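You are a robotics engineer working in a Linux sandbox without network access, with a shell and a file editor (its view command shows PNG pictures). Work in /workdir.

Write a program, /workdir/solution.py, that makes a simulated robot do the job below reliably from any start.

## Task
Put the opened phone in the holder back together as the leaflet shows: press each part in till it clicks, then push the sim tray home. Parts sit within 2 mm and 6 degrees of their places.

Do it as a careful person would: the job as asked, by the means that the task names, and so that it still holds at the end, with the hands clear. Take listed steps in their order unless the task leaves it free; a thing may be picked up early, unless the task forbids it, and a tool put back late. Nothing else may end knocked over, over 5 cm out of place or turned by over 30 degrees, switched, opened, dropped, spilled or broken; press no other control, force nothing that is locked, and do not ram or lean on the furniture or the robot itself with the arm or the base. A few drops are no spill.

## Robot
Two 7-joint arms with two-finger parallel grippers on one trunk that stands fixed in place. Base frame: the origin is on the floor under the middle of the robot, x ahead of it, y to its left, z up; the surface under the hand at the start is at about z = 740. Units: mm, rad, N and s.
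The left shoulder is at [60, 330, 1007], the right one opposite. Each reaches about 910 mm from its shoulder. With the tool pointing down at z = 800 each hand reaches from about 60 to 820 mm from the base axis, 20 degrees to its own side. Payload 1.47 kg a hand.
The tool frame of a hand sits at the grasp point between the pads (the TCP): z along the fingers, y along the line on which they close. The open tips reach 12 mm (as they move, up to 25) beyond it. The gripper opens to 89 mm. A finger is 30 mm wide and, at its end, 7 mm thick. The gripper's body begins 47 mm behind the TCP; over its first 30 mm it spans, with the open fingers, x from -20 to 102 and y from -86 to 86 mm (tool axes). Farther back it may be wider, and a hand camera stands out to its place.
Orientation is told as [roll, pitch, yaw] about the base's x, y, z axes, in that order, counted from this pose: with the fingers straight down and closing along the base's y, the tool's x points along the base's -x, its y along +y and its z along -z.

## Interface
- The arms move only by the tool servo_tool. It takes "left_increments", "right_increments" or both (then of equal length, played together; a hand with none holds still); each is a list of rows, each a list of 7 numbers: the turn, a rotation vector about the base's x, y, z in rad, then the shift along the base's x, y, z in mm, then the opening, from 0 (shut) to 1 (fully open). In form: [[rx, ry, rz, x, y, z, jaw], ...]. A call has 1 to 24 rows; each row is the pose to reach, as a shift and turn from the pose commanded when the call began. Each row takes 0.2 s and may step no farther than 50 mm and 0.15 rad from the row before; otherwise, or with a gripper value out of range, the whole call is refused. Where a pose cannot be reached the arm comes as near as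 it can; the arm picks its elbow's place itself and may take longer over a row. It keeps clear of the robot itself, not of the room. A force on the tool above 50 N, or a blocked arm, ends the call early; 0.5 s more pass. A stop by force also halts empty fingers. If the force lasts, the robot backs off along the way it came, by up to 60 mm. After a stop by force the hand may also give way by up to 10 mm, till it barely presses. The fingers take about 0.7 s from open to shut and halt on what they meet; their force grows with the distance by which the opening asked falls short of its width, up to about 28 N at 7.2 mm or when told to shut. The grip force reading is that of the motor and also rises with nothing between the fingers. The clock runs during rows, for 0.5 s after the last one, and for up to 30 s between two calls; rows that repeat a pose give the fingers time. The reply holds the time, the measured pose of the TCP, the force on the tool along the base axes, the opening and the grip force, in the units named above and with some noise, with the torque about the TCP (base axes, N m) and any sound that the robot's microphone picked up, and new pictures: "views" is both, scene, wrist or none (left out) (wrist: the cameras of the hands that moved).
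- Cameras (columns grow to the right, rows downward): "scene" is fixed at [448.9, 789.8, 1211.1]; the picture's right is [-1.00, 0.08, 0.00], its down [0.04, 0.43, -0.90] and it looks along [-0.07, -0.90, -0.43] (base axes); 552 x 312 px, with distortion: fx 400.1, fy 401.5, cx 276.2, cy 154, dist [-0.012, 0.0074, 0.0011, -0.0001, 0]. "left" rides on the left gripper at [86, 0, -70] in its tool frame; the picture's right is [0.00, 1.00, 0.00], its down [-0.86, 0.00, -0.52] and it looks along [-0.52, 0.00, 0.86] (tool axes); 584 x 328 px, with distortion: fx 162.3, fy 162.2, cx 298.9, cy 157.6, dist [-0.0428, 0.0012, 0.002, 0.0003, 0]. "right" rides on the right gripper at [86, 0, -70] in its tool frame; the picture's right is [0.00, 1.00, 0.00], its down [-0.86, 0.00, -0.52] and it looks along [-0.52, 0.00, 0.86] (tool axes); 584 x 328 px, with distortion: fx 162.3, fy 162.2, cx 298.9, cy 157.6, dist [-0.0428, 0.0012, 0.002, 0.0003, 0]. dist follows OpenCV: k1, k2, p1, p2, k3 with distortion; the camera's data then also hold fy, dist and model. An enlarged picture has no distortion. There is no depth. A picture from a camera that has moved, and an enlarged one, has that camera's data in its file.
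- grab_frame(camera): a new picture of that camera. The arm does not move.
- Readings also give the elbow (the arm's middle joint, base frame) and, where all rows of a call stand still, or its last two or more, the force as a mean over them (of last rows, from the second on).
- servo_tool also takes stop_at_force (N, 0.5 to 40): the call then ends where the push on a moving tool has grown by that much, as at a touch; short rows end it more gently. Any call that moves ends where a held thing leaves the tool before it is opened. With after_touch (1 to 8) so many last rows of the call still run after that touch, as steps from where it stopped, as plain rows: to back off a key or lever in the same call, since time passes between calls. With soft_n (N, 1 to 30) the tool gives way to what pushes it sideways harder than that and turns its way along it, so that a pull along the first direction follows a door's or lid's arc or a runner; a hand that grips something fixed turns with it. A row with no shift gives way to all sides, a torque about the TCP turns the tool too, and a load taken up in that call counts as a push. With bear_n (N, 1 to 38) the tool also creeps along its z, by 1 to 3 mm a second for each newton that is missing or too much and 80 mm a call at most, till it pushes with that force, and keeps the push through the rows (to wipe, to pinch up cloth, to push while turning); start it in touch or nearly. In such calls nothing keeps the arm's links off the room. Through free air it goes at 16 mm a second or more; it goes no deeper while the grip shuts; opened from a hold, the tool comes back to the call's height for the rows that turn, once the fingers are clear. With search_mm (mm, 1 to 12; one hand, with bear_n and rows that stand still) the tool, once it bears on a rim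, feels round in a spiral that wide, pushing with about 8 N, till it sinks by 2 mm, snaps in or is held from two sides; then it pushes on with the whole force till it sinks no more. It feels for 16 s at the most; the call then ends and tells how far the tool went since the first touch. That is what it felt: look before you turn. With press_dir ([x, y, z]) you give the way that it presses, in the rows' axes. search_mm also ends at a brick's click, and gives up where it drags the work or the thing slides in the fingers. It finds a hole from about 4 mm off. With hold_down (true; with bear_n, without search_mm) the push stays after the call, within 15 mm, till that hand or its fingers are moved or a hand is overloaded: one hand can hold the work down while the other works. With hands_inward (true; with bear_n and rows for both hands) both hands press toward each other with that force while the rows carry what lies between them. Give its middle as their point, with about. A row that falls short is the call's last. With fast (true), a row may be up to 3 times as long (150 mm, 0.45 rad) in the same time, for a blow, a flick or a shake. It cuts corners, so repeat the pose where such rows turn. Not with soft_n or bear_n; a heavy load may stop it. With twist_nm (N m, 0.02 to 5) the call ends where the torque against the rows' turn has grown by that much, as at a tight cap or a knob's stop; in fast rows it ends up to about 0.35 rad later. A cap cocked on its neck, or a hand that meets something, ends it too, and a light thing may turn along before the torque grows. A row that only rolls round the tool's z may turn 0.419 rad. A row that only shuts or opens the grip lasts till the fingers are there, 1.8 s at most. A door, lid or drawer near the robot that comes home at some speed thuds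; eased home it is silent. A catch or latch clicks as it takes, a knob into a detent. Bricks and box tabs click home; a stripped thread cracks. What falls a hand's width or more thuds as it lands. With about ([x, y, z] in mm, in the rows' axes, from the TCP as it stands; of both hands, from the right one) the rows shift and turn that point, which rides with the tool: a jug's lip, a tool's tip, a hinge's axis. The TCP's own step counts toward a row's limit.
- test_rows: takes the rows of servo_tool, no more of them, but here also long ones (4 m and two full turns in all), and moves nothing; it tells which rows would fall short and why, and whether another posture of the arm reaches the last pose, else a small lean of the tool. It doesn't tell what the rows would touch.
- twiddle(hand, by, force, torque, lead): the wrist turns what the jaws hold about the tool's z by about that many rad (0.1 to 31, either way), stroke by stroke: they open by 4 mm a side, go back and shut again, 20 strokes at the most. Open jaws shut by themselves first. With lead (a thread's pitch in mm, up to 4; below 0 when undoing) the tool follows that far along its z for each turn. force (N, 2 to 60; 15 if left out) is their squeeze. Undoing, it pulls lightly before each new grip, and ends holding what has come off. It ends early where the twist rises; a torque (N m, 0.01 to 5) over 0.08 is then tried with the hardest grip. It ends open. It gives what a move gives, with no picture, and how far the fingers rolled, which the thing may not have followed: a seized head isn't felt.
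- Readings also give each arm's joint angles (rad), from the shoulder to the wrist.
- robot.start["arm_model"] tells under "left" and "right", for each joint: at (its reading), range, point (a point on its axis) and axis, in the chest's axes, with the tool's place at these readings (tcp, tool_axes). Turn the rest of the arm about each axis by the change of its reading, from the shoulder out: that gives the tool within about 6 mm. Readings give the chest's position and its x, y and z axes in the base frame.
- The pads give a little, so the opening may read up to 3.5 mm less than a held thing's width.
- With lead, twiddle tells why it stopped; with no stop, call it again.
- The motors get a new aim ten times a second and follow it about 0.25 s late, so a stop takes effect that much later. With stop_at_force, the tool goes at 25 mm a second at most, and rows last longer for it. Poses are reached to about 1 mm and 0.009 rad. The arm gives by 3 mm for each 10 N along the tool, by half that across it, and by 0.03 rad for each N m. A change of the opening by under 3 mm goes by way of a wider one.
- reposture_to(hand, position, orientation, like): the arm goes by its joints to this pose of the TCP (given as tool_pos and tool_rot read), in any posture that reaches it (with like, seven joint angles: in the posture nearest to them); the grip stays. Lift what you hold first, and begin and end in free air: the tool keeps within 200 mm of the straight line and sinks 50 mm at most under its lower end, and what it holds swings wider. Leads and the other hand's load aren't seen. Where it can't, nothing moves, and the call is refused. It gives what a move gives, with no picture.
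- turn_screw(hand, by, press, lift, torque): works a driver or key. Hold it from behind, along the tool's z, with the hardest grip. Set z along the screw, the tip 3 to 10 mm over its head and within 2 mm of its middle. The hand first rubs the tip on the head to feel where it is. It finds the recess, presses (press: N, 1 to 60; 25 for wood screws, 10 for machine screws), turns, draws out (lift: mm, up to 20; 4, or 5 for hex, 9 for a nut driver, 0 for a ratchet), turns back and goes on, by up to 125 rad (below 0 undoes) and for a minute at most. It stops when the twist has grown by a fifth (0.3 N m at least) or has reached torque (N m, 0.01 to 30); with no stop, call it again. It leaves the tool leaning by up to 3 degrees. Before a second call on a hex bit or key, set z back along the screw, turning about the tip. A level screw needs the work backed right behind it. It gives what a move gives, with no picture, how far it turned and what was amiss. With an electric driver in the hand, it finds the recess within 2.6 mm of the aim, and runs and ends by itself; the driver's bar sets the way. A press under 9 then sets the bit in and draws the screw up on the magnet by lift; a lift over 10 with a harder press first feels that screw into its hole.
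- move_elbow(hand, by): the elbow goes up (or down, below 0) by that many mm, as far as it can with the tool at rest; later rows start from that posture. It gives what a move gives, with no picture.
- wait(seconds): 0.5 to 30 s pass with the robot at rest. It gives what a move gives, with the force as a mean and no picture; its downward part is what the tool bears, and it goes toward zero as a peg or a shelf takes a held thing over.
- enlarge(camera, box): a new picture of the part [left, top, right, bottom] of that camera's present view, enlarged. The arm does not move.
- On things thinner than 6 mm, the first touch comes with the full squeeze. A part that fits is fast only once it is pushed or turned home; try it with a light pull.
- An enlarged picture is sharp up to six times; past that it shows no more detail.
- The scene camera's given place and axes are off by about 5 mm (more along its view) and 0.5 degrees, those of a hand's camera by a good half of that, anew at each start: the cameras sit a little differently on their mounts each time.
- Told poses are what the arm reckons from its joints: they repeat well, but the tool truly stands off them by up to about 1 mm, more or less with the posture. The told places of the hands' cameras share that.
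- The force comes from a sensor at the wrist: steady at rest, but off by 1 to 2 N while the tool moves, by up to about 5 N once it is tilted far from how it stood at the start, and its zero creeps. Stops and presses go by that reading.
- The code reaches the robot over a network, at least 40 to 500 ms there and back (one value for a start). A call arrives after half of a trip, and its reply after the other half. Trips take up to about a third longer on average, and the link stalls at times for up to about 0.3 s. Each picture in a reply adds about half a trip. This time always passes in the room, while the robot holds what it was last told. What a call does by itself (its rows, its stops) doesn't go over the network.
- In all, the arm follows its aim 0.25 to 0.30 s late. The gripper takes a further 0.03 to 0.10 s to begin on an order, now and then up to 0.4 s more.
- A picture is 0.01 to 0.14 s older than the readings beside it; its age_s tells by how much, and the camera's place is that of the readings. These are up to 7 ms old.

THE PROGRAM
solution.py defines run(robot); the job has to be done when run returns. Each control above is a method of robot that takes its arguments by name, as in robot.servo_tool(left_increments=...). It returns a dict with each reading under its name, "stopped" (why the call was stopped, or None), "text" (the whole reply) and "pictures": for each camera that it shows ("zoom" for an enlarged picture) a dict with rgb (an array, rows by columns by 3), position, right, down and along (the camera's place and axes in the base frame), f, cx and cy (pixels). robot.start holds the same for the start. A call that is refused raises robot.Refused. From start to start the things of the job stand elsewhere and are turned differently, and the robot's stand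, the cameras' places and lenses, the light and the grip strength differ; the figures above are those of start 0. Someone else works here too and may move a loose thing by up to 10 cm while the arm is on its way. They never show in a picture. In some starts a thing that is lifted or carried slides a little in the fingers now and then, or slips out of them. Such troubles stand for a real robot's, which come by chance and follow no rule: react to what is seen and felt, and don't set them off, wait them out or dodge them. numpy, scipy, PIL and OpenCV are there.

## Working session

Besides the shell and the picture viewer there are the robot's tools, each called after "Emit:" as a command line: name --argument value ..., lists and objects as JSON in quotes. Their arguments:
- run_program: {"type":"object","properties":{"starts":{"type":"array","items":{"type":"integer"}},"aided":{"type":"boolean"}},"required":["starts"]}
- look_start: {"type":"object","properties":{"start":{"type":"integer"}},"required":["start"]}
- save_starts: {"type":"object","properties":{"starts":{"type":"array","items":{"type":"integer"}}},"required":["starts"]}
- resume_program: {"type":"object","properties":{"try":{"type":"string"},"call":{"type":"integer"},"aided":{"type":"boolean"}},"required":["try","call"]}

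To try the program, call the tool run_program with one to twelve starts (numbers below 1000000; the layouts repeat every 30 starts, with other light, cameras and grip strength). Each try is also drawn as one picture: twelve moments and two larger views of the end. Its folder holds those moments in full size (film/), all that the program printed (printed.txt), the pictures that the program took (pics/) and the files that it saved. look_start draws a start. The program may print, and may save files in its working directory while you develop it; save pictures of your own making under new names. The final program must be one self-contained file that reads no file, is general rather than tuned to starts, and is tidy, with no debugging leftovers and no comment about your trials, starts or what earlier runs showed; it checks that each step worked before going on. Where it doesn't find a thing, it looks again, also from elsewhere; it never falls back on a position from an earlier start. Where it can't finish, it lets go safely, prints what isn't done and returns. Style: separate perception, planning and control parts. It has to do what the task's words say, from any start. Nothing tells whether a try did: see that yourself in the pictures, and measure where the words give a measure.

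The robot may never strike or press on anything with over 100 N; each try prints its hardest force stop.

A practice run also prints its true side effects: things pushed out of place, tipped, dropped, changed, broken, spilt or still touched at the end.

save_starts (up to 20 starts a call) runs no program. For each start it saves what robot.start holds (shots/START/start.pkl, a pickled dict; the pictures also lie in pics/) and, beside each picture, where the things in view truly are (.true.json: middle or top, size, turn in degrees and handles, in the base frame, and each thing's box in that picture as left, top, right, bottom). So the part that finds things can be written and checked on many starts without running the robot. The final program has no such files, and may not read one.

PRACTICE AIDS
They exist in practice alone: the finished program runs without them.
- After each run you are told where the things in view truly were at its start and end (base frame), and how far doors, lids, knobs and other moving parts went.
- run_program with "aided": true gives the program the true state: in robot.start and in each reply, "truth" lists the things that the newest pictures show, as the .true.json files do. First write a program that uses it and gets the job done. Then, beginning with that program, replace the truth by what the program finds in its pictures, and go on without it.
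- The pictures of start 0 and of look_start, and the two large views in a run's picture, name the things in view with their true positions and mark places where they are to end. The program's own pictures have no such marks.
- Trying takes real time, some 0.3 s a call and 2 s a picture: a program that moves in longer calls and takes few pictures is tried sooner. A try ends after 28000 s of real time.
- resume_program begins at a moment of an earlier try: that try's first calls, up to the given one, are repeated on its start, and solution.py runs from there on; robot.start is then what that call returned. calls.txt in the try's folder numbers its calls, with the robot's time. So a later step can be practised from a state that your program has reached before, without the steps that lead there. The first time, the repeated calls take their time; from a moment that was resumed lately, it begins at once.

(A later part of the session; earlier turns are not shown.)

```bash
cd /workdir && cat src/d_view* src/e_shape*
```

```text
# ---------------------------------------------------------------------------------------------------------------------
# Perception: pictures, shapes and how to match them
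# ---------------------------------------------------------------------------------------------------------------------

class View:
    """A picture and its camera, whose x is the picture's right, y its down and z the way it looks.

    `mount` is the step from the told camera to the true one, `white` the colour that a grey thing has in the picture.
    """

    def __init__(self, picture, mount=np.zeros(6), white=np.ones(3)):
        left, _, right = np.linalg.svd(np.stack([picture[k] for k in ("right", "down", "along")], 1))
        self.told = Frame(picture["position"], left @ right)
        self.camera = self.told.nudged(mount)
        self.focal = np.array([picture["f"], picture.get("fy", picture["f"])], float)
        self.centre = np.array([picture["cx"], picture["cy"]], float)
        self.dist = picture.get("dist")
        self.image = (picture["rgb"] / white).astype(np.float32)
        self.smooth = cv2.GaussianBlur(self.image, (0, 0), 0.8)
        self.size = np.array(self.image.shape[1::-1])

    def project(self, points, camera=None):
        local = (camera or self.camera).read(points)
        depth = np.maximum(local[..., 2], 1e-3)
        x, y = local[..., 0] / depth, local[..., 1] / depth
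        if self.dist is not None:
            k1, k2, p1, p2, k3 = self.dist
            r2 = np.minimum(x * x + y * y, 6.0)
            radial = 1 + r2 * (k1 + r2 * (k2 + r2 * k3))
            x, y = (x * radial + 2 * p1 * x * y + p2 * (r2 + 2 * x * x),
                    y * radial + 2 * p2 * x * y + p1 * (r2 + 2 * y * y))
        return np.stack([x, y], -1) * self.focal + self.centre

    def inside(self, pixels, margin=0):
        return np.all((pixels >= margin) & (pixels <= self.size - 1 - margin), axis=-1)

    def sample(self, pixels, image=None):
        """The colours at a two-dimensional array of pixels."""
        pixels = np.clip(pixels, -10, self.size + 10).astype(np.float32)
        return cv2.remap(self.smooth if image is None else image, pixels[..., 0], pixels[..., 1], cv2.INTER_CUBIC,
                         borderMode=cv2.BORDER_REPLICATE)

    def scale(self, point):
        """Pixels per mm at that point."""
        return self.focal[0] / max(self.camera.read(point)[2], 1.0)

    def plan(self, plane, count, cell):
        """The picture laid flat on a frame's xy plane, `count` cells to each side, and which of the cells it shows."""
        x, y = np.meshgrid(*[np.arange(-count, count + 1) * cell] * 2)
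        pixels = self.project(plane.place(np.stack([x, y, 0 * x], -1)))
        image = cv2.GaussianBlur(self.image, (0, 0), max(0.35 * cell * self.scale(plane.origin), 0.3))
        return self.sample(pixels, image), self.inside(pixels)

    def slide(self, pose, z):
        """The pose moved along the line of sight to the height z."""
        ray = pose.origin - self.camera.origin
        return pose.shifted(ray * (z - pose.origin[2]) / ray[2])


def tint(colours):
    """Colours without their brightness; dark ones count as nearly grey."""
    colours = np.asarray(colours, float)
    return (colours + 12) / (colours.sum(-1, keepdims=True) + 36)


def slab_at(slabs, points):
    """The uppermost slab at each point, or -1."""
    found = np.full(points.shape[:-1], -1)
    for i, s in enumerate(slabs):
        over = np.maximum(abs(points - [s.u, s.v]) - (np.array([s.length, s.width]) / 2 - s.corner), 0)
        found[np.hypot(over[..., 0], over[..., 1]) <= s.corner] = i
    return found


class Shape:
    """What a thing looks like: slabs with rounded corners, listed from the lowest up, and points along their edges."""

    def __init__(self, slabs):
        self.slabs = [Slab(*s) for s in slabs]
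        self.body = self.slabs[0]
        colours = np.array([s.colour for s in self.slabs], float)
        tables = []
        for i, slab in enumerate(self.slabs):
            points, normals = self.rim(slab, np.clip((slab.length + slab.width) / 30, 0.5, 2.5))
            inner, outer = (slab_at(self.slabs, points + side * normals) for side in (-0.2, 0.2))
            contrast = (colours[outer] - colours[i]) * (outer >= 0)[:, None]
            keep = (inner == i) & (outer < i) & ((outer < 0) | contrast.any(1))
            heights = np.tile([slab.bottom, slab.top], (len(points), 1))
            tables.append(np.column_stack([points, normals, heights, contrast])[keep])
        self.points, self.normals, self.heights, contrast = np.split(np.vstack(tables), [2, 4, 6], axis=1)
        self.contrast = contrast / np.maximum(np.linalg.norm(contrast, axis=1, keepdims=True), 1)
        self.radius = np.hypot(*self.points.T).max()
        spots = np.mgrid[-1:1:31j, -1:1:31j].reshape(2, -1).T * (abs(self.points).max(0) - 0.5)
        owner = slab_at(self.slabs, spots)
        self.spots = np.column_stack([spots, [self.slabs[i].top for i in owner]])[owner >= 0]
        self.tints = tint(colours[owner[owner >= 0]])

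    @staticmethod
    def rim(slab, spacing):
        """Points along a slab's outline and the outward normals there; sharp corners are left out."""
        half = np.array([slab.length, slab.width]) / 2 - slab.corner
        points, normals = [], []
        for quarter in range(4):
            normal = np.round(turn(quarter * QUARTER)[:2, 0])
            along = np.array([-normal[1], normal[0]])
            reach = abs(along) @ half
            count = int(round(2 * reach / spacing))
            for t in (np.arange(count) + 0.5) / max(count, 1) * 2 - 1:
                points.append(normal * (half + slab.corner) + along * t * max(reach - 0.2, 0))
                normals.append(normal)
            count = int(round(slab.corner * QUARTER / spacing)) if slab.corner > 0.9 else 0
            for angle in (quarter + (np.arange(count) + 0.5) / max(count, 1)) * QUARTER:
                normals.append(turn(angle)[:2, 0])
                points.append((normal + along) * half + slab.corner * normals[-1])
        return np.array(points) + [slab.u, slab.v], np.array(normals)

    @property
    def outline(self):
        return np.column_stack([self.points, self.heights[:, 1]])

    def only(self, test):
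        """The shape cut down to the points that pass a test."""
        shape, keep = copy.copy(self), test(self.outline)
        shape.spots, shape.tints = self.spots[test(self.spots)], self.tints[test(self.spots)]
        shape.points, shape.normals = self.points[keep], self.normals[keep]
        shape.heights, shape.contrast = self.heights[keep], self.contrast[keep]
        return shape

    def underside(self):
        """The shape seen from below, in its frame turned over about u."""
        return Shape([s._replace(v=-s.v, bottom=-s.top, top=-s.bottom) for s in self.slabs if s.bottom == self.body.bottom])

    def edges(self, eye):
        """The edge points as seen from a point of the shape's frame: a slab's foot toward the eye, else its top."""
        facing = ((eye[:2] - self.points) * self.normals).sum(1) > 0
        return np.column_stack([self.points, np.where(facing, *self.heights.T)])

    def likeness(self, view, pose):
        """The share of the shape's top that has its colours in the picture."""
        pixels = view.project(pose.place(self.spots))
        alike = np.linalg.norm(tint(view.sample(pixels[None])[0]) - self.tints, axis=1) < 0.1
        shown = view.inside(pixels)
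        return alike[shown].sum() / max(shown.sum(), 1)


class Trace:
    """The edges of a picture that lie within `reach` pixels of where a shape at a pose has its own."""

    def __init__(self, view, shape, pose, reach):
        points = shape.edges(pose.read(view.camera.origin))
        normals = np.column_stack([shape.normals, np.zeros(len(points))])
        pixels = view.project(pose.place(points))
        along = view.project(pose.place(points + 0.1 * np.cross([0, 0, 1], normals))) - pixels
        along /= np.maximum(np.linalg.norm(along, axis=1, keepdims=True), 1e-9)
        across = np.stack([-along[:, 1], along[:, 0]], 1)
        across *= np.sign(((view.project(pose.place(points + 0.1 * normals)) - pixels) * across).sum(1, keepdims=True))
        steps = np.arange(-reach - 1, reach + 1.01, 0.5)
        lines = pixels[:, None] + steps[:, None] * across[:, None]
        profile = np.mean([view.sample(lines + side * along[:, None]) for side in (-1.2, 0, 1.2)], axis=0)
        change, steps = profile[:, 2:] - profile[:, :-2], steps[1:-1]
        strength = np.where(shape.contrast.any(1)[:, None], (change * shape.contrast[:, None]).sum(2),
                            np.linalg.norm(change, axis=2))
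        middle = strength[:, 1:-1]
        peak = (middle >= strength[:, :-2]) & (middle > strength[:, 2:]) & (middle > 3)
        merit = np.sqrt(abs(middle)) * peak * np.exp(-0.5 * (steps[1:-1] / reach) ** 2)
        rows, edge = np.arange(len(pixels)), merit.argmax(1) + 1
        before, top, after = (strength[rows, edge + k] for k in (-1, 0, 1))
        offset = steps[edge] + np.clip((before - after) / np.minimum(before - 2 * top + after, -1e-6), -2, 2) / 4
        shown = view.inside(pixels, 3)
        found = shown & peak.any(1)
        self.view, self.points, self.across = view, points[found], across[found]
        self.pixels = (pixels + offset[:, None] * across)[found]
        self.expected = max(shown.sum(), len(points) / 3)

    def errors(self, pose, camera=None):
        return ((self.view.project(pose.place(self.points), camera) - self.pixels) * self.across).sum(1)


Match = namedtuple("Match", "pose score colour")


def fit(views, shape, start, prior, freedom, reaches=(8, 5, 3, 3)):
    """Lay the shape's edges on those of the pictures, from the pose `start`.

    The pose is held to `prior` by the six spreads in `freedom`. The match tells the shares of edges and of colours
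    that agree, in the picture where they are least.
    """
    def errors(step):
        pose = prior.nudged(step)
        return np.concatenate([trace.errors(pose) for trace in traces])

    step, freedom = prior.step_to(start), np.array(freedom, float)
    for reach in reaches:
        traces = [Trace(view, shape, prior.nudged(step), reach) for view in views]
        for _ in range(3):
            now = errors(step)
            slopes = np.stack([errors(step + d) - now for d in np.eye(6) * 1e-4], 1) * 1e4
            weights = 150 / traces[0].expected / (1 + (now / (reach / 5)) ** 2)
            step -= np.linalg.solve(slopes.T * weights @ slopes + np.diag(freedom ** -2),
                                    slopes.T * weights @ now + step / freedom ** 2)
    pose = prior.nudged(step)
    return Match(pose, min((abs(trace.errors(pose)) < 1).sum() / trace.expected for trace in traces),
                 min(shape.likeness(view, pose) for view in views))


def best(matches):
    return max(matches, key=lambda match: match.score + match.colour / 2)


def convincing(match):
    return match.score > 0.6 and match.colour > 0.45


def search(view, shape, guess, radius, swing, count):
    """The likeliest poses of the shape within `radius` and `swing` of the guess, by how the edges run."""
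    cell = max(shape.radius / 32, radius / 300, 0.3, 0.7 / view.scale(guess.origin))
    half, span = int(shape.radius / cell + 5 / cell) + 2, int(radius / cell) + 1
    level = shape.heights.mean()
    image, shown = view.plan(guess * at(z=level), span + half, cell)
    image = np.sqrt(np.maximum(image, 0))
    dx, dy = (cv2.Sobel(image, cv2.CV_32F, *order) / 8 for order in ((1, 0), (0, 1)))
    xx, xy, yy = (dx * dx).sum(2), (dx * dy).sum(2), (dy * dy).sum(2)
    grain = np.stack([xx - yy, 2 * xy], -1) * (shown / (xx + yy + 0.1))[..., None].astype(np.float32)
    yaws = np.linspace(-swing, swing, 2 * int(np.ceil(swing * shape.radius / cell / 2.2)) + 1)
    scores = []
    for yaw in yaws:
        eye = (guess * at(yaw=yaw)).read(view.camera.origin)
        points = shape.edges(eye)
        points += (points - eye) * ((level - points[:, 2]) / (points[:, 2] - eye[2]))[:, None]
        column, row = np.clip(np.round((points @ turn(yaw).T)[:, :2] / cell).astype(int), -half, half).T + half
        angle = 2 * (np.arctan2(shape.normals[:, 1], shape.normals[:, 0]) + yaw)
        pattern = np.zeros((2 * half + 1, 2 * half + 1, 2), np.float32)
        np.add.at(pattern, (row, column), np.stack([np.cos(angle), np.sin(angle)], 1))
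        scores.append(cv2.matchTemplate(grain, cv2.GaussianBlur(pattern, (0, 0), 0.7), cv2.TM_CCORR))
    scores, poses = np.array(scores), []
    for _ in range(count):
        index, row, column = np.unravel_index(scores.argmax(), scores.shape)
        poses.append(guess * at((column - span) * cell, (row - span) * cell, 0, yaws[index]))
        scores[abs(wrap(yaws - yaws[index])) < 0.5, max(row - 4, 0):row + 5, max(column - 4, 0):column + 5] = -np.inf
    return poses
```

```bash
cd /workdir && cat src/f_locate* src/g_plan* src/h_arm*
```

```text
SHAPES = {name: Shape(slabs) for name, slabs in LOOKS.items()}

LYING = (20, 20, 0.02, 1e-3, 1e-3, 0.5)  # spreads of a pose: flat, at a known height
LOOSE = (5, 5, 5, 0.3, 0.3, 0.3)         # lying anyhow


def locate(view, name, guess, radius, swing, freedom=LYING, count=3):
    """The best match of the named thing within `radius` and `swing` of the guess."""
    shape = SHAPES[name]
    starts = search(view, shape, guess, radius, swing, count)
    return best(fit([view], shape, start, guess if swing < 1 and radius < 20 else start, freedom) for start in starts)


def blots(view, shape, plane, radius, count):
    """Points of the plane, near its origin, where something of the shape's colours stands out from its surroundings."""
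    image, shown = view.plan(plane, radius, 1.0)
    size = int(np.clip(min(shape.body.length, shape.body.width), 7, 30))
    ground = cv2.medianBlur(np.clip(image, 0, 255).astype(np.uint8), 4 * size + 1)
    contrast = np.minimum(np.linalg.norm(np.sqrt(abs(image)) - np.sqrt(ground, dtype=float), axis=2), 2.5)
    alike = np.min([np.linalg.norm(tint(image) - tint(s.colour), axis=2) for s in shape.slabs], axis=0) < 0.08
    merit, points = cv2.GaussianBlur(contrast * alike * shown, (0, 0), size / 3), []
    for _ in range(count):
        row, column = np.unravel_index(merit.argmax(), merit.shape)
        points.append(plane.place([column - radius, row - radius, 0]))
        cv2.circle(merit, (int(column), int(row)), int(max(shape.radius, 12)), 0, -1)
    return points


def recognise(view, shape, point, tilts):
    """The best match of a shape near a point, when it may be tilted by any of these angles, in any direction."""
    sight = (view.camera.origin - point) / np.linalg.norm(view.camera.origin - point)
    planes = [at(*point, yaw, tilt) for tilt in tilts for yaw in np.linspace(0, 2 * np.pi, 1 + int(14 * np.sin(tilt)), False)]
    starts = [start for plane in planes if plane.axes[:, 2] @ sight > 0.3
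              for start in search(view, shape, plane, 5 + 0.7 * shape.radius, np.pi, 2)]
    match = best(fit([view], shape, start, start, LOOSE, (14, 8, 4)) for start in starts)
    return fit([view], shape, match.pose, match.pose, LOOSE)


def tray_overhang(view, phone):
    """How far the sim tray stands out of the phone, in a picture taken along the phone's side."""
    cell = 0.25
    plan, _ = view.plan(phone * at(TRAY.seat.origin[0], -SIDE - 10, 0.7), 72, cell)
    teal = np.linalg.norm(tint(plan) - tint(TEAL), axis=2) < np.linalg.norm(tint(plan) - tint(NAVY), axis=2)
    extent, aside = (teal | (plan.mean(2) > 150)).sum(0) * cell, abs(np.arange(-72, 73)) * cell
    return np.median(extent[aside < 6]) - np.median(extent[(aside > 10) & (aside < 14)])


def phone_with(parts):
    """The marks by which the phone is known while these parts are in it."""
    slabs = list(LOOKS["battery bed"])
    for part in (part for part in parts if part is not RIBBON):
        u, v, z = part.seat.origin
        foot = PHONE_BACK if part is COVER else None
        for s in SHAPES[part.name].slabs:
            slabs.append(s._replace(u=s.u + u, v=s.v + v, bottom=foot or max(s.bottom + z, WALL), top=s.top + z))
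            foot = None
    return Shape(slabs)


def unhidden(points, eye, gap, held, half):
    """Which points the camera at `eye` sees past the fingers and a held thing of that half size, in the hand's frame."""
    def meet(plane):
        lens, ends = plane.read(eye), plane.read(points)
        return (lens + (ends - lens) * (lens[2] / np.maximum(lens[2] - ends[:, 2:], 1)))[:, :2]

    x, y = meet(at(z=-tip_depth(gap))).T
    behind_fingers = (x > -18) & (abs(y) < gap / 2 + 20 + 0.5 * x)
    behind_thing = np.all(abs(meet(held)) < np.add(half, 5), axis=1)
    return (x > -102) & (x < 70) & (abs(y) < 150 + x / 2) & ~behind_fingers & ~behind_thing


def white_of(view):
    """The colour of the table in a picture, scaled to a mean of one."""
    plan, shown = view.plan(at(*view.camera.origin[:2], TABLE).shifted([120, 0, 0]), 60, 5)
    colours = plan[shown]
    pale = colours[colours.min(1) >= np.percentile(colours.min(1), 60)]
    white = np.median(pale, axis=0)
    return white / white.mean()


def calibrate(views, phone, floor):
    """The camera's mount and the phone's pose, from views of the battery bed at several yaws and its felt height."""
    bed, count = SHAPES["battery bed"], len(views)
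    traces = [Trace(view, bed, locate(view, "battery bed", phone, 16, 0.06, (9, 9, 9, .02, .02, .1)).pose, 3)
              for view in views]

    def errors(x):
        mount, pose, slips = x[:6], at(x[6], x[7], floor, x[8]), x[9:].reshape(count, 3)
        seen = [t.errors(pose, t.view.told.nudged(mount).shifted(slip)) for t, slip in zip(traces, slips)]
        return np.concatenate([*seen, slips.ravel() / 0.15, mount[:3] / 8, mount[3:] / 0.005])

    x = np.concatenate([np.zeros(6), phone.origin[:2], [phone.yaw], np.zeros(3 * count)])
    x = least_squares(errors, x, x_scale="jac", loss="soft_l1").x
    result = least_squares(errors, x, x_scale="jac", loss="cauchy")
    x = result.x
    return x[:6], at(x[6], x[7], floor, x[8]), np.mean(abs(result.fun) < 1)


# ---------------------------------------------------------------------------------------------------------------------
# Planning
# ---------------------------------------------------------------------------------------------------------------------

FINGER = 15.0  # half the width of a finger
OPEN = 88.8    # the widest opening
LEANS = np.radians(np.arange(0, 35, 2))

Grip = namedtuple("Grip", "hand width")  # the hand's pose in the part's frame, and the part's width between the pads


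class Trouble(Exception):
    """A step that did not work."""


def tip_depth(gap):
    """How far the fingertips reach beyond the TCP."""
    return np.interp(gap, [0, 8.1, 18.1, 35.9, 58.1, 75.8, OPEN], [24.3, 24.9, 25.1, 24.1, 21.3, 16.8, 12.2])


CORNER = np.array([0.5 - FINGER, 0, -tip_depth(0)])  # the corner of the shut fingertips that feels and presses


class Reach:
    """Which poses an arm takes at ease: the elbow up and a little bent, the wrist short of its stops."""

    def __init__(self, start, side):
        model = start["arm_model"][side]
        shoulder, elbow, wrist = (np.array(model["point"][i]) for i in (1, 3, 5))
        self.shoulder = np.array(start["chest position"]) + shoulder @ np.array(start["chest axes"])
        self.length = np.linalg.norm(elbow - shoulder) + np.linalg.norm(wrist - elbow) - 12
        self.tool = abs((wrist - model["tcp"]) @ model["tool_axes"][2])
        self.offset = np.sqrt(np.sum((wrist - model["tcp"]) ** 2) - self.tool ** 2)
        self.outward = 1 if side == "left" else -1

    def bearing(self, point):
        return np.arctan2(point[1] - self.shoulder[1], point[0] - self.shoulder[0])

    def twist(self, pose):
        """How far the wrist is turned from its first stop, where the camera is on the shoulder's side."""
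        return self.outward * (pose.yaw - self.bearing(pose.origin)) % (2 * np.pi)

    def yaw(self, pose):
        """The pose's yaw, counted within the turn that the wrist allows."""
        return self.bearing(pose.origin) + self.outward * self.twist(pose)

    def facing(self, point, yaw=0.0):
        """A level frame at the point, turned as nearly to the yaw as the wrist allows."""
        twist = self.twist(at(*point, yaw))
        return at(*point, self.bearing(point) + self.outward * (twist if 0.3 < twist < 5.2 else 0.3))

    def allows(self, pose):
        x, y, z = pose.read(self.shoulder)
        span = np.hypot(z - self.tool, np.hypot(x, y) - self.offset)
        return span < self.length and abs(self.twist(pose) - np.pi) < np.pi - 0.2

    def nearest(self, pose):
        """The pose, moved toward the shoulder if it is out of reach, or away from it if the arm would be cramped."""
        away = turn(self.bearing(pose.origin))[:, 0]
        pose = pose.shifted(away * max(450 - (pose.origin - self.shoulder) @ away, 0))
        return next(filter(self.allows, (pose.shifted(-back * away) for back in range(0, 400, 5))), pose)

    def lean_to(self, spot, place, least=0.0):
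        """The hand pose that brings a spot of the hand to a level frame, leaning outward no more than it must."""
        for lean in np.maximum(LEANS, least):
            pose = place * at(pitch=-lean) * at(*-np.array(spot))
            if self.allows(pose) and self.allows(pose.raised(25)):
                return pose
        raise Trouble("it is out of reach")


def grips_of(part):
    """The ways to hold a part, the best first. Leaning fingers hold it near their low corner."""
    body = SHAPES[part.name].slabs[0]
    for half_turn, lean, quarters, sign in product((0, 2), LEANS[LEANS > 0.5] if part is RIBBON else LEANS, part.grips, (-1, 1)):
        width = body.length if quarters % 2 else body.width
        hold = at(*part.hold, (quarters + half_turn) * QUARTER)
        if part is not TRAY:
            hand = hold * at(pitch=sign * lean) * at(-sign * (FINGER - 3) * (lean > 0))
        elif half_turn == 0 and lean < 0.25:
            hand = (hold * at(-FINGER) * at(pitch=sign * lean) * at(FINGER)).raised(sign * lean * FINGER + lean * 5)
        else:
            continue
        yield Grip(hand * at(z=tip_depth(width)), width)


def plan_grip(reach, part, pose, goal):
    """A grip with which the arm reaches both the part where it lies and the pose where it is let go."""
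    for grip in grips_of(part):
        if all(reach.allows((place * grip.hand).raised(up)) for place in (pose, goal) for up in (0, 25)):
            return grip
    raise Trouble("no grip reaches both the part and its place")


# ---------------------------------------------------------------------------------------------------------------------
# Control
# ---------------------------------------------------------------------------------------------------------------------

class Arm:
    """One arm with its gripper and camera."""

    def __init__(self, robot, side):
        self.robot, self.side = robot, side
        self.reach = Reach(robot.start, side)
        self.clicks = self.pops = 0
        self.take(robot.start)
        self.aim, self.opening = self.pose, self.gap
        self.lens = View(robot.start["pictures"][side])
        self.eye, self.pictures = self.pose.inverse() * self.lens.told, 1
        self.mount, self.white = np.zeros(6), white_of(self.lens)

    def take(self, reply):
        self.reply = reply
        self.pose = at(*self.read("tool_pos"), *self.read("tool_rot")[::-1])
        heard = " ".join(line for line in reply.get("text", "").splitlines() if line.startswith("heard"))
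        if heard:
            note("   !", heard)
        self.clicks += "snap" in heard or "click" in heard
        self.pops += "pop" in heard

    def read(self, name):
        return np.array(self.reply[f"{self.side}_{name}"], float)

    @property
    def gap(self):
        return float(self.read("finger_gap"))

    def holds(self, width):
        return self.read("grip_force") > 1.5 and abs(self.gap - width) < 1.5

    def play(self, poses, openings=None, **options):
        """Send poses as the rows of one call. Tells why the call was stopped, if it was."""
        rows = [[*Rotation.from_matrix(pose.axes @ self.aim.axes.T).as_rotvec().tolist(),
                 *(pose.origin - self.aim.origin).tolist(), float(opening / OPEN)]
                for pose, opening in zip(poses, openings or [self.opening] * len(poses))]
        self.take(self.robot.servo_tool(**{f"{self.side}_increments": rows}, **options))
        if self.reply["stopped"] and ("stop_at_force" not in options or "left the" in self.reply["stopped"]):
            note("   !", self.reply["stopped"], self.pose, self.gap, self.read("grip_force"))
        miss = poses[-1].step_to(self.pose)
        astray = np.linalg.norm(miss[:3]) > 2 or np.linalg.norm(miss[3:]) > 0.03
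        free = np.linalg.norm(self.read("wrist_force")) < 2.5
        self.aim = self.pose if self.reply["stopped"] or astray and free else poses[-1]
        return self.reply["stopped"]

    def unwind(self, pose):
        """Go to a pose in free air by the joints, into the plain posture with the elbow up."""
        like = [-self.reach.outward * self.reach.bearing(pose.origin), 0.4, 0, 1.9, 0, 1, self.reach.twist(pose) - np.pi]
        self.take(self.robot.reposture_to(hand=self.side, position=pose.origin.tolist(), like=[float(a) for a in like],
                                          orientation=Rotation.from_matrix(pose.axes).as_euler("xyz").tolist()))
        self.aim = self.pose

    def path(self, start, goal, pace):
        """Poses from start to goal, at most `pace` mm apart, turning the way that the wrist allows."""
        first, last = self.reach.yaw(start), self.reach.yaw(goal)
        lean = at(yaw=-first).axes @ start.axes
        tilt = Rotation.from_matrix(at(yaw=-last).axes @ goal.axes @ lean.T).as_rotvec()
        shift = goal.origin - start.origin
        count = int(max(np.linalg.norm(shift) / pace, (abs(last - first) + np.linalg.norm(tilt)) / 0.13)) + 1
        return [Frame(start.origin + t * shift,
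                      turn(first + t * (last - first)) @ Rotation.from_rotvec(t * tilt).as_matrix() @ lean)
                for t in np.arange(1, count + 1) / count]

    def move(self, *goals, pace=40, opening=None, rest=1, **options):
        """Go through the goals in straight lines. Tells why the arm was stopped, if it was."""
        if opening is not None:
            self.opening = float(np.clip(opening, 0, OPEN))
        poses = [pose for start, goal in zip((self.aim, *goals), goals) for pose in self.path(start, goal, pace)]
        poses += poses[-1:] * rest
        for part in np.array_split(poses, (len(poses) - 1) // 22 + 1):
            if self.play(list(part), **options):
                break
        return self.reply["stopped"]

    def travel(self, goal, height, opening=None):
        """Go up to the height, across, and down to the goal."""
        over = [pose.raised(max(height - pose.origin[2], 0)) for pose in (self.aim, goal)]
        if opening is not None and opening != self.opening and over[0].origin[2] > self.aim.origin[2] + 5:
            self.move(over[0], rest=0)
        return self.move(*over, goal, pace=30 if opening is not None else 20, opening=opening)

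    def ease_fingers(self, opening):
        """Move the fingers slowly: shut at speed, they tip a thin part over."""
        openings = [*np.linspace(self.opening, opening, 13)[1:], opening, opening]
        self.opening = opening
        self.play([self.aim] * len(openings), openings)

    def feel(self, shift, force=2.0, pace=0.8):
        """Creep by the shift till the push has grown by the force. Tells whether it did."""
        return bool(self.move(self.aim.shifted(shift), pace=pace, rest=0, stop_at_force=force))

    def settle(self, goal, tolerance, hop=(0, 0, 3)):
        """The arm lands with some scatter: hop off and land again till it is within the tolerances of the goal."""
        for _ in range(8):
            miss = self.pose.origin - goal.origin
            if np.all(abs(miss) <= tolerance):
                break
            if self.move(goal.shifted(hop), goal, pace=4, stop_at_force=4):
                break

    def view(self, picture):
        """The camera's told place is steadier than the hand's, so each picture also tells where the hand is."""
        view = View(picture, self.mount, self.white)
        self.pictures += 1
        self.eye = self.eye.nudged(self.eye.step_to(self.pose.inverse() * view.told) / self.pictures)
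        self.pose = view.told * self.eye.inverse()
        return view

    def look_around(self):
        return self.view(self.robot.grab_frame(camera=self.side)["pictures"][self.side])

    def look(self, pose, radius):
        """An enlarged picture of what lies within the radius of a pose."""
        return self.look_at(pose.place([radius * turn(angle)[:, 0] for angle in np.arange(8) * np.pi / 4]))

    def look_at(self, points, margin=0):
        """An enlarged picture of some points."""
        pixels = self.lens.project(points, (self.pose * self.eye).nudged(self.mount))
        size = self.lens.size * np.clip(((np.ptp(pixels, axis=0) + 2 * margin) / self.lens.size).max(), 1 / 6, 1)
        corner = np.clip((pixels.min(0) + pixels.max(0) - size) / 2, 0, self.lens.size - size)
        box = [*corner.tolist(), *(corner + size).tolist()]
        return self.view(self.robot.enlarge(camera=self.side, box=box)["pictures"]["zoom"])
```

```bash
cd /workdir && cat src/i_job*
```

```text
# ---------------------------------------------------------------------------------------------------------------------
# The job
# ---------------------------------------------------------------------------------------------------------------------

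PRESS_LEAN = 0.35
SQUEEZE = {"battery": 3.5, "cover": 4}
MISS = {}


def note(*words):
    pass


def convincing(match):
    return match.score > 0.6 and match.colour > 0.45


class Hand:
    """The work of one arm. The two arms reckon places a little differently, so each keeps its own measurements."""

    def __init__(self, robot, side, fitted):
        self.arm, self.fitted = Arm(robot, side), fitted
        self.phone = self.mat = None
        self.rest = self.arm.reach.facing((540, 450 * self.arm.reach.outward, TABLE + 170))

    @property
    def table(self):
        return TABLE if self.phone is None else self.phone.origin[2] - PHONE_FLOOR

    def go(self, goal, opening=None):
        """Travel clear above everything on the table."""
        stopped = self.arm.travel(goal, self.table + (76 if opening is not None else 70), opening)
        if stopped:
            raise Trouble(stopped)

    def park(self):
        self.go(self.rest, OPEN)

    def view_from(self, point, height, yaw=0.0):
        """Bring the open hand over a point, or as near to that as it reaches upright."""
        reach = self.arm.reach
        self.go(reach.nearest(reach.facing((point[0], point[1], self.table + height), yaw)), OPEN)

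    def touch(self, point, slack, force=2.0):
        """Lower a corner of the shut fingers onto a point whose height is known within the slack. Gives its height."""
        pose = self.arm.reach.lean_to(CORNER, self.arm.reach.facing(point), PRESS_LEAN)
        self.go(pose.raised(slack + 4), 0)
        self.arm.move(pose.raised(slack), pace=4, stop_at_force=4)
        if not self.arm.feel([0, 0, -2 * slack], force):
            raise Trouble("the fingers felt nothing there")
        return self.arm.pose.place(CORNER)[2]

    # --- finding things

    def survey(self, name, z, near, yaw=0.0):
        """Find the phone or a mat in wide pictures, from several places if need be."""
        for shift in ((-120, 0), (-200, 90), (-200, -90), (0, 0)):
            self.view_from(at(*near[:2], 0, yaw).place([*shift, 0]), 230, yaw)
            match = locate(self.arm.look_around(), name, at(*near[:2], z), 260, np.pi, count=5)
            note("survey", name, match)
            if match.score > 0.55 and match.colour > 0.55:
                return match.pose
        raise Trouble(f"the {name} is not to be seen")

    def measure_phone(self):
        """Find the phone, and from it how the camera sits on the hand."""
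        arm = self.arm
        rough = self.survey("phone", TABLE + PHONE_FLOOR, (560, 0))
        views = []
        for back, height, yaw in ((95, 130, 0), (13, 90, 2.5), (13, 90, 1.0), (13, 90, -0.7)):
            self.view_from(rough.place([-back, 0, 0]), height, yaw * arm.reach.outward)
            views.append(arm.look(rough * at(-13), 52))
        seen = locate(views[-1], "battery bed", rough, 16, 0.06, (9, 9, 9, 1e-3, 1e-3, 0.1)).pose
        floor = self.touch(seen.place([-30, 0, 0]), 10)
        arm.mount, phone, agreement = calibrate(views, rough, floor)
        note("phone", phone, arm.mount * [1, 1, 1, 1e3, 1e3, 1e3], agreement)
        if agreement < 0.75:
            raise Trouble("the pictures of the phone do not agree")
        self.phone = phone

    def approach(self, goal, part, held):
        """Carry a part to the hand pose that `goal` gives in the phone's frame, and find the phone anew from there.

        The arm's reckoning shifts with its posture, so the phone is measured in the posture that will be used. Where
        the part would hide it, the hand looks from a little aside.
        """
        arm, marks = self.arm, phone_with(self.fitted)
        body, eye = SHAPES[part.name].slabs[0], arm.eye.nudged(arm.mount).origin
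        for aside in (0, 30, 60, 90, 120):
            stand = goal.shifted([0, aside * arm.reach.outward, aside / 4])
            shown = marks.only(lambda p: unhidden(stand.read(p), eye, arm.gap, held, (body.length / 2, body.width / 2)))
            if len(shown.points) < 0.3 * len(marks.points):
                continue
            self.go(self.phone * stand)
            view = arm.look_at(self.phone.place(shown.outline), 8)
            starts = [self.phone * at(u, v) for u, v in ((0, 0), (2.5, 0), (-2.5, 0), (0, 2.5), (0, -2.5))]
            match = max((fit(view, shown, start, self.phone, (3, 3, 3, 0.003, 0.003, 0.01)) for start in starts),
                        key=lambda m: m.score)
            note("approach", part.name, aside, match, view, self.phone, dict(shown=shown.outline, n=len(self.fitted), hand=(arm.pose.origin, arm.pose.axes), held=(held.origin, held.axes), gap=arm.gap), arm.read("joint angles")[:3])
            if match.score > 0.5:
                self.phone = match.pose.levelled()
                stopped = arm.move(self.phone * goal, pace=20) if aside else None
                if stopped:
                    raise Trouble(stopped)
                return
        raise Trouble("the phone is not to be seen")

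    def inspect(self, part, guess, radius=10):
        """Look closely at where a part is thought to lie, and feel its height. Gives its pose, or None."""
        shape = SHAPES[part.name]
        self.go(self.arm.reach.lean_to((0, 0, -55), self.arm.reach.facing(guess.origin)), OPEN)
        view = self.arm.look(guess, shape.radius + radius)
        match = locate(view, part.name, guess, radius, 0.12 if part.symmetry else 0, (20, 20, 1, 1e-3, 1e-3, 0.5))
        note("inspect", part.name, match, view, guess)
        if not convincing(match):
            return None
        top = self.touch(match.pose.place(part.crown), 4.5)
        pose = view.slide(match.pose, top - part.crown[2])
        note("felt", pose.origin[2] - self.table, "seen", match.pose.origin[2] - self.table)
        return fit(view, shape, pose, pose, LYING).pose

    def find(self, part):
        pose = self.mat and self.inspect(part, self.mat * part.rest)
        if pose is None:
            last = self.mat or self.phone.shifted([0, 240 * self.arm.reach.outward, 0])
            seen = self.survey(f"{part.side} mat", self.table, last.origin, QUARTER * self.arm.reach.outward)
            self.mat = seen * at(yaw=wrap(seen.yaw - last.yaw, QUARTER) + last.yaw - seen.yaw)
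            pose = self.inspect(part, self.mat * part.rest)
        if pose is None:
            raise Trouble("it is not to be seen")
        return pose

    def in_hand(self, part, grip, held, sag=0.7):
        """See how the part sits between the fingers. `held` is its pose in the hand's frame as last known."""
        if not self.arm.holds(grip.width):
            raise Trouble("it left the fingers")
        guess = self.arm.pose * held
        view = self.arm.look(guess, SHAPES[part.name].radius + 4)
        across = abs(held.axes[1, :2])
        freedom = (*(1.5 - across), sag, 0.1, 0.1, 0.02)
        match = locate(view, part.name, guess, 4, 0, freedom)
        note("in hand", part.name, match, view, guess)
        return self.arm.pose.inverse() * match.pose if match.score > 0.5 else held

    def see_in_phone(self, part):
        """Where the part lies, in the frame of its seat."""
        seat = self.phone * part.seat
        view = self.arm.look(seat, SHAPES[part.name].radius + 6)
        match = locate(view, part.name, seat.raised(1), 5, 0.15 if part.symmetry else 0, (5, 5, 0.3, 0.05, 0.05, 0.2))
        note("in phone", part.name, match, view, seat)
        return seat.inverse() * match.pose if match.score > 0.5 else None

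    # --- moving things

    def reach_for(self, part, pose, grip):
        """Lower the open fingers round a part, after a last look at it. Gives its pose."""
        arm = self.arm
        self.go((pose * grip.hand).raised(16 - min(part.hold[2] + 3, 0)), grip.width + 14)
        view = arm.look(pose, SHAPES[part.name].radius + 5)
        match = locate(view, part.name, pose, 4, 0.05 if part.symmetry else 0, (1, 1, 0.02, 1e-3, 1e-3, 0.05))
        note("before grip", part.name, match, view, pose)
        if not convincing(match):
            raise Trouble("it is no longer where it was")
        hand = match.pose * grip.hand
        if arm.move(hand, pace=3.5, opening=grip.width + 7, stop_at_force=3):
            raise Trouble("the fingers met something on their way down")
        arm.settle(hand, (0.6, 0.6, 0.5))
        return match.pose

    def lift(self, grip):
        arm = self.arm
        note("grip", arm.gap, arm.read("grip_force"), round(np.degrees(grip.hand.tilt)))
        arm.move(*(arm.aim.raised(up) for up in (4, 8, 20)), pace=12, rest=0)
        if not arm.holds(grip.width):
            raise Trouble("it did not stay in the fingers")

    def pick(self, part, pose, grip):
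        """Grip a part and lift it. Gives its pose in the hand's frame."""
        pose = self.reach_for(part, pose, grip)
        self.arm.ease_fingers(grip.width - SQUEEZE.get(part.name, 2.5))
        held = self.arm.pose.inverse() * pose
        held.origin[1] = grip.hand.inverse().origin[1]
        self.lift(grip)
        return held

    def set_down(self, part, grip, held):
        """Lower the part over its place till the fingers or the part touch, and let it go."""
        arm = self.arm
        self.approach((part.seat * grip.hand).raised(14), part, held)
        seat = self.phone * part.seat * at(*MISS.get(part.name, ()))
        now = (arm.pose * self.in_hand(part, grip, held)).levelled()
        hand = at(*seat.origin[:2], now.origin[2] - 3, seat.yaw) * now.inverse() * arm.pose
        arm.move(hand, pace=4)
        for _ in range(4):
            touched = arm.feel([0, 0, -14], 1.5)
            miss = (arm.pose.origin - hand.origin)[:2]
            note("down", touched, miss, min(self.phone.read(arm.pose.place([[x, 0, -tip_depth(arm.gap)] for x in (-15, 15)]))[:, 2]))
            if not arm.holds(grip.width):
                raise Trouble("it left the fingers")
            if np.hypot(*miss) < 0.4:
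                break
            arm.move(Frame([*hand.origin[:2], arm.pose.origin[2] + 3], hand.axes), pace=4)
        arm.ease_fingers(grip.width + 4)
        arm.move(arm.aim.raised(4), arm.aim.raised(30), pace=16)

    def press(self, part, clicks):
        """Press on the part, harder each time, till it clicks."""
        arm = self.arm
        crown = (self.phone * part.seat).place(part.crown)
        height = self.touch(crown + [0, 0, 1], 4, 3)
        note("press", 3, height - crown[2], arm.clicks - clicks)
        for force in (5, 9, 15):
            if arm.clicks > clicks:
                break
            arm.feel([0, 0, -3 - 0.7 * force], force)
            note("press", force, arm.pose.place(CORNER)[2] - crown[2], arm.clicks - clicks)
        arm.move(arm.aim.raised(12), pace=6, rest=0)
        return arm.clicks > clicks

    def fit_part(self, part):
        pose = self.find(part)
        grip = plan_grip(self.arm.reach, part, pose, self.phone * part.seat)
        clicks = self.arm.clicks
        self.set_down(part, grip, self.pick(part, pose, grip))
        self.see_in_phone(part)
        return self.press(part, clicks)

    # --- the sim tray

    def see_tray(self, guess, sag):
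        view = self.arm.look(guess, 18)
        match = locate(view, TRAY.name, guess, 4, 0, (2, 2, sag, 0.1, 0.2, 0.05))
        note("tray", TRAY.name, match, view, guess)
        if match.score < 0.5:
            raise Trouble("it is not to be seen between the fingers")
        return view, match.pose

    def grip_tray(self, pose, grip):
        """Grip the tray again and again till it stays flat. Gives its pose in the hand's frame, and how far off the
        camera is when it judges the tray's distance by its size."""
        arm = self.arm
        pose = self.reach_for(TRAY, pose, grip)
        for _ in range(4):
            arm.ease_fingers(grip.width - 2.5)
            view, seen = self.see_tray(pose, 3)
            if seen.tilt < 0.05:
                break
            arm.ease_fingers(grip.width + 5)
        else:
            raise Trouble("it tips over in the fingers")
        flat = view.slide(seen, pose.origin[2])
        held = arm.pose.inverse() * flat
        offset = (flat.origin - seen.origin) @ arm.pose.axes
        self.lift(grip)
        return held, offset

    def feel_cover(self, grip):
        """The height of the phone's floor, by a touch on the cover with the tips that reach below the held tray."""
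        arm = self.arm
        tips = [[x, 0, -tip_depth(grip.width)] for x in (-FINGER, FINGER)]
        hand = self.phone * at(TRAY.seat.origin[0]) * grip.hand
        top = self.phone.origin[2] + COVER_TOP
        hand = hand.raised(top - hand.place(tips)[:, 2].min())
        self.go(hand.raised(9))
        arm.move(hand.raised(4), pace=4, stop_at_force=4)
        if not arm.feel([0, 0, -8]):
            raise Trouble("the fingers did not feel the cover")
        return arm.pose.place(tips)[:, 2].min() - COVER_TOP

    def slide_in(self, grip, held, offset):
        """Feed the held tray into its slot as far as the fingers allow. Gives its pose there."""
        arm = self.arm
        floor = self.feel_cover(grip)
        self.approach(MOUTH * at(0, -8) * held.inverse(), TRAY, held)
        note("floor felt - seen", floor - self.phone.origin[2])
        self.phone = at(*self.phone.origin[:2], floor, self.phone.yaw)
        seen = self.see_tray(arm.pose * held.shifted(-offset), 1)[1]
        held = (arm.pose.inverse() * seen).shifted(offset)
        mouth, inward = self.phone * MOUTH, self.phone.axes[:, 1]

        def feed(distance, force):
            arm.feel(distance * inward, force)
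            note("slot", mouth.read((arm.pose * held).origin), arm.read("wrist_force"))
            return mouth.read((arm.pose * held).origin)[1]

        for height in (0, 0.4, -0.4, 0.8, -0.8, 1.2, -1.2, 1.7, -1.7):
            hand = mouth * at(0, -4, height) * held.inverse()
            arm.move(hand, pace=4)
            arm.settle(hand, (0.35, 1, 0.2), hop=-3 * inward)
            depth = feed(11, 1.5)
            for _ in range(2):
                if 1.2 < depth < 5:  # caught on the edge of the floor inside
                    arm.move(arm.aim.shifted(-0.7 * inward).raised(0.35))
                    depth = feed(5, 3)
            if depth > 5 and feed(15.5 - depth, 4) > 12:
                return arm.pose * held
            arm.move(arm.aim.shifted(-(mouth.read((arm.pose * held).origin)[1] + 4) * inward), pace=3)
            if not arm.holds(grip.width):
                raise Trouble("it left the fingers")
        raise Trouble("it does not enter its slot")

    def push_home(self, tray, lean):
        """Push on the end of the tray, lightly: a hard push at the phone's side would spring the cover."""
        arm, inward = self.arm, self.phone.axes[:, 1]
        height = self.phone.read(tray.origin)[2] - 0.3
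        ready = self.phone * at(TRAY.seat.origin[0], -SIDE - 19, height, -QUARTER, max(lean, 0.3)) * at(*-CORNER)
        arm.move(ready, opening=0, pace=6, rest=4)
        arm.feel(22 * inward, 3, 1.2)
        left = -SIDE - self.phone.read(arm.pose.place(CORNER))[1]
        note("pushed", left, self.phone.read(arm.pose.place(CORNER))[2] - height)
        arm.move(arm.aim.shifted(-10 * inward), pace=8)
        return left < 0.8

    def fit_tray(self):
        arm = self.arm
        pose = self.find(TRAY)
        grip = plan_grip(arm.reach, TRAY, pose, self.phone * MOUTH * at(0, 15))
        tray = self.slide_in(grip, *self.grip_tray(pose, grip))
        arm.ease_fingers(grip.width + 8)
        arm.move(*(arm.aim.shifted(-back * self.phone.axes[:, 1]) for back in (6, 20)), pace=8)
        view = arm.look(tray, 18)
        match = fit(view, SHAPES[TRAY.name].only(lambda p: p[:, 1] < -8), tray, tray, (1, 2, 0.3, 0.05, 0.02, 0.03))
        note("tail", TRAY.name, match, view, tray)
        return self.push_home(tray, grip.hand.tilt)
```

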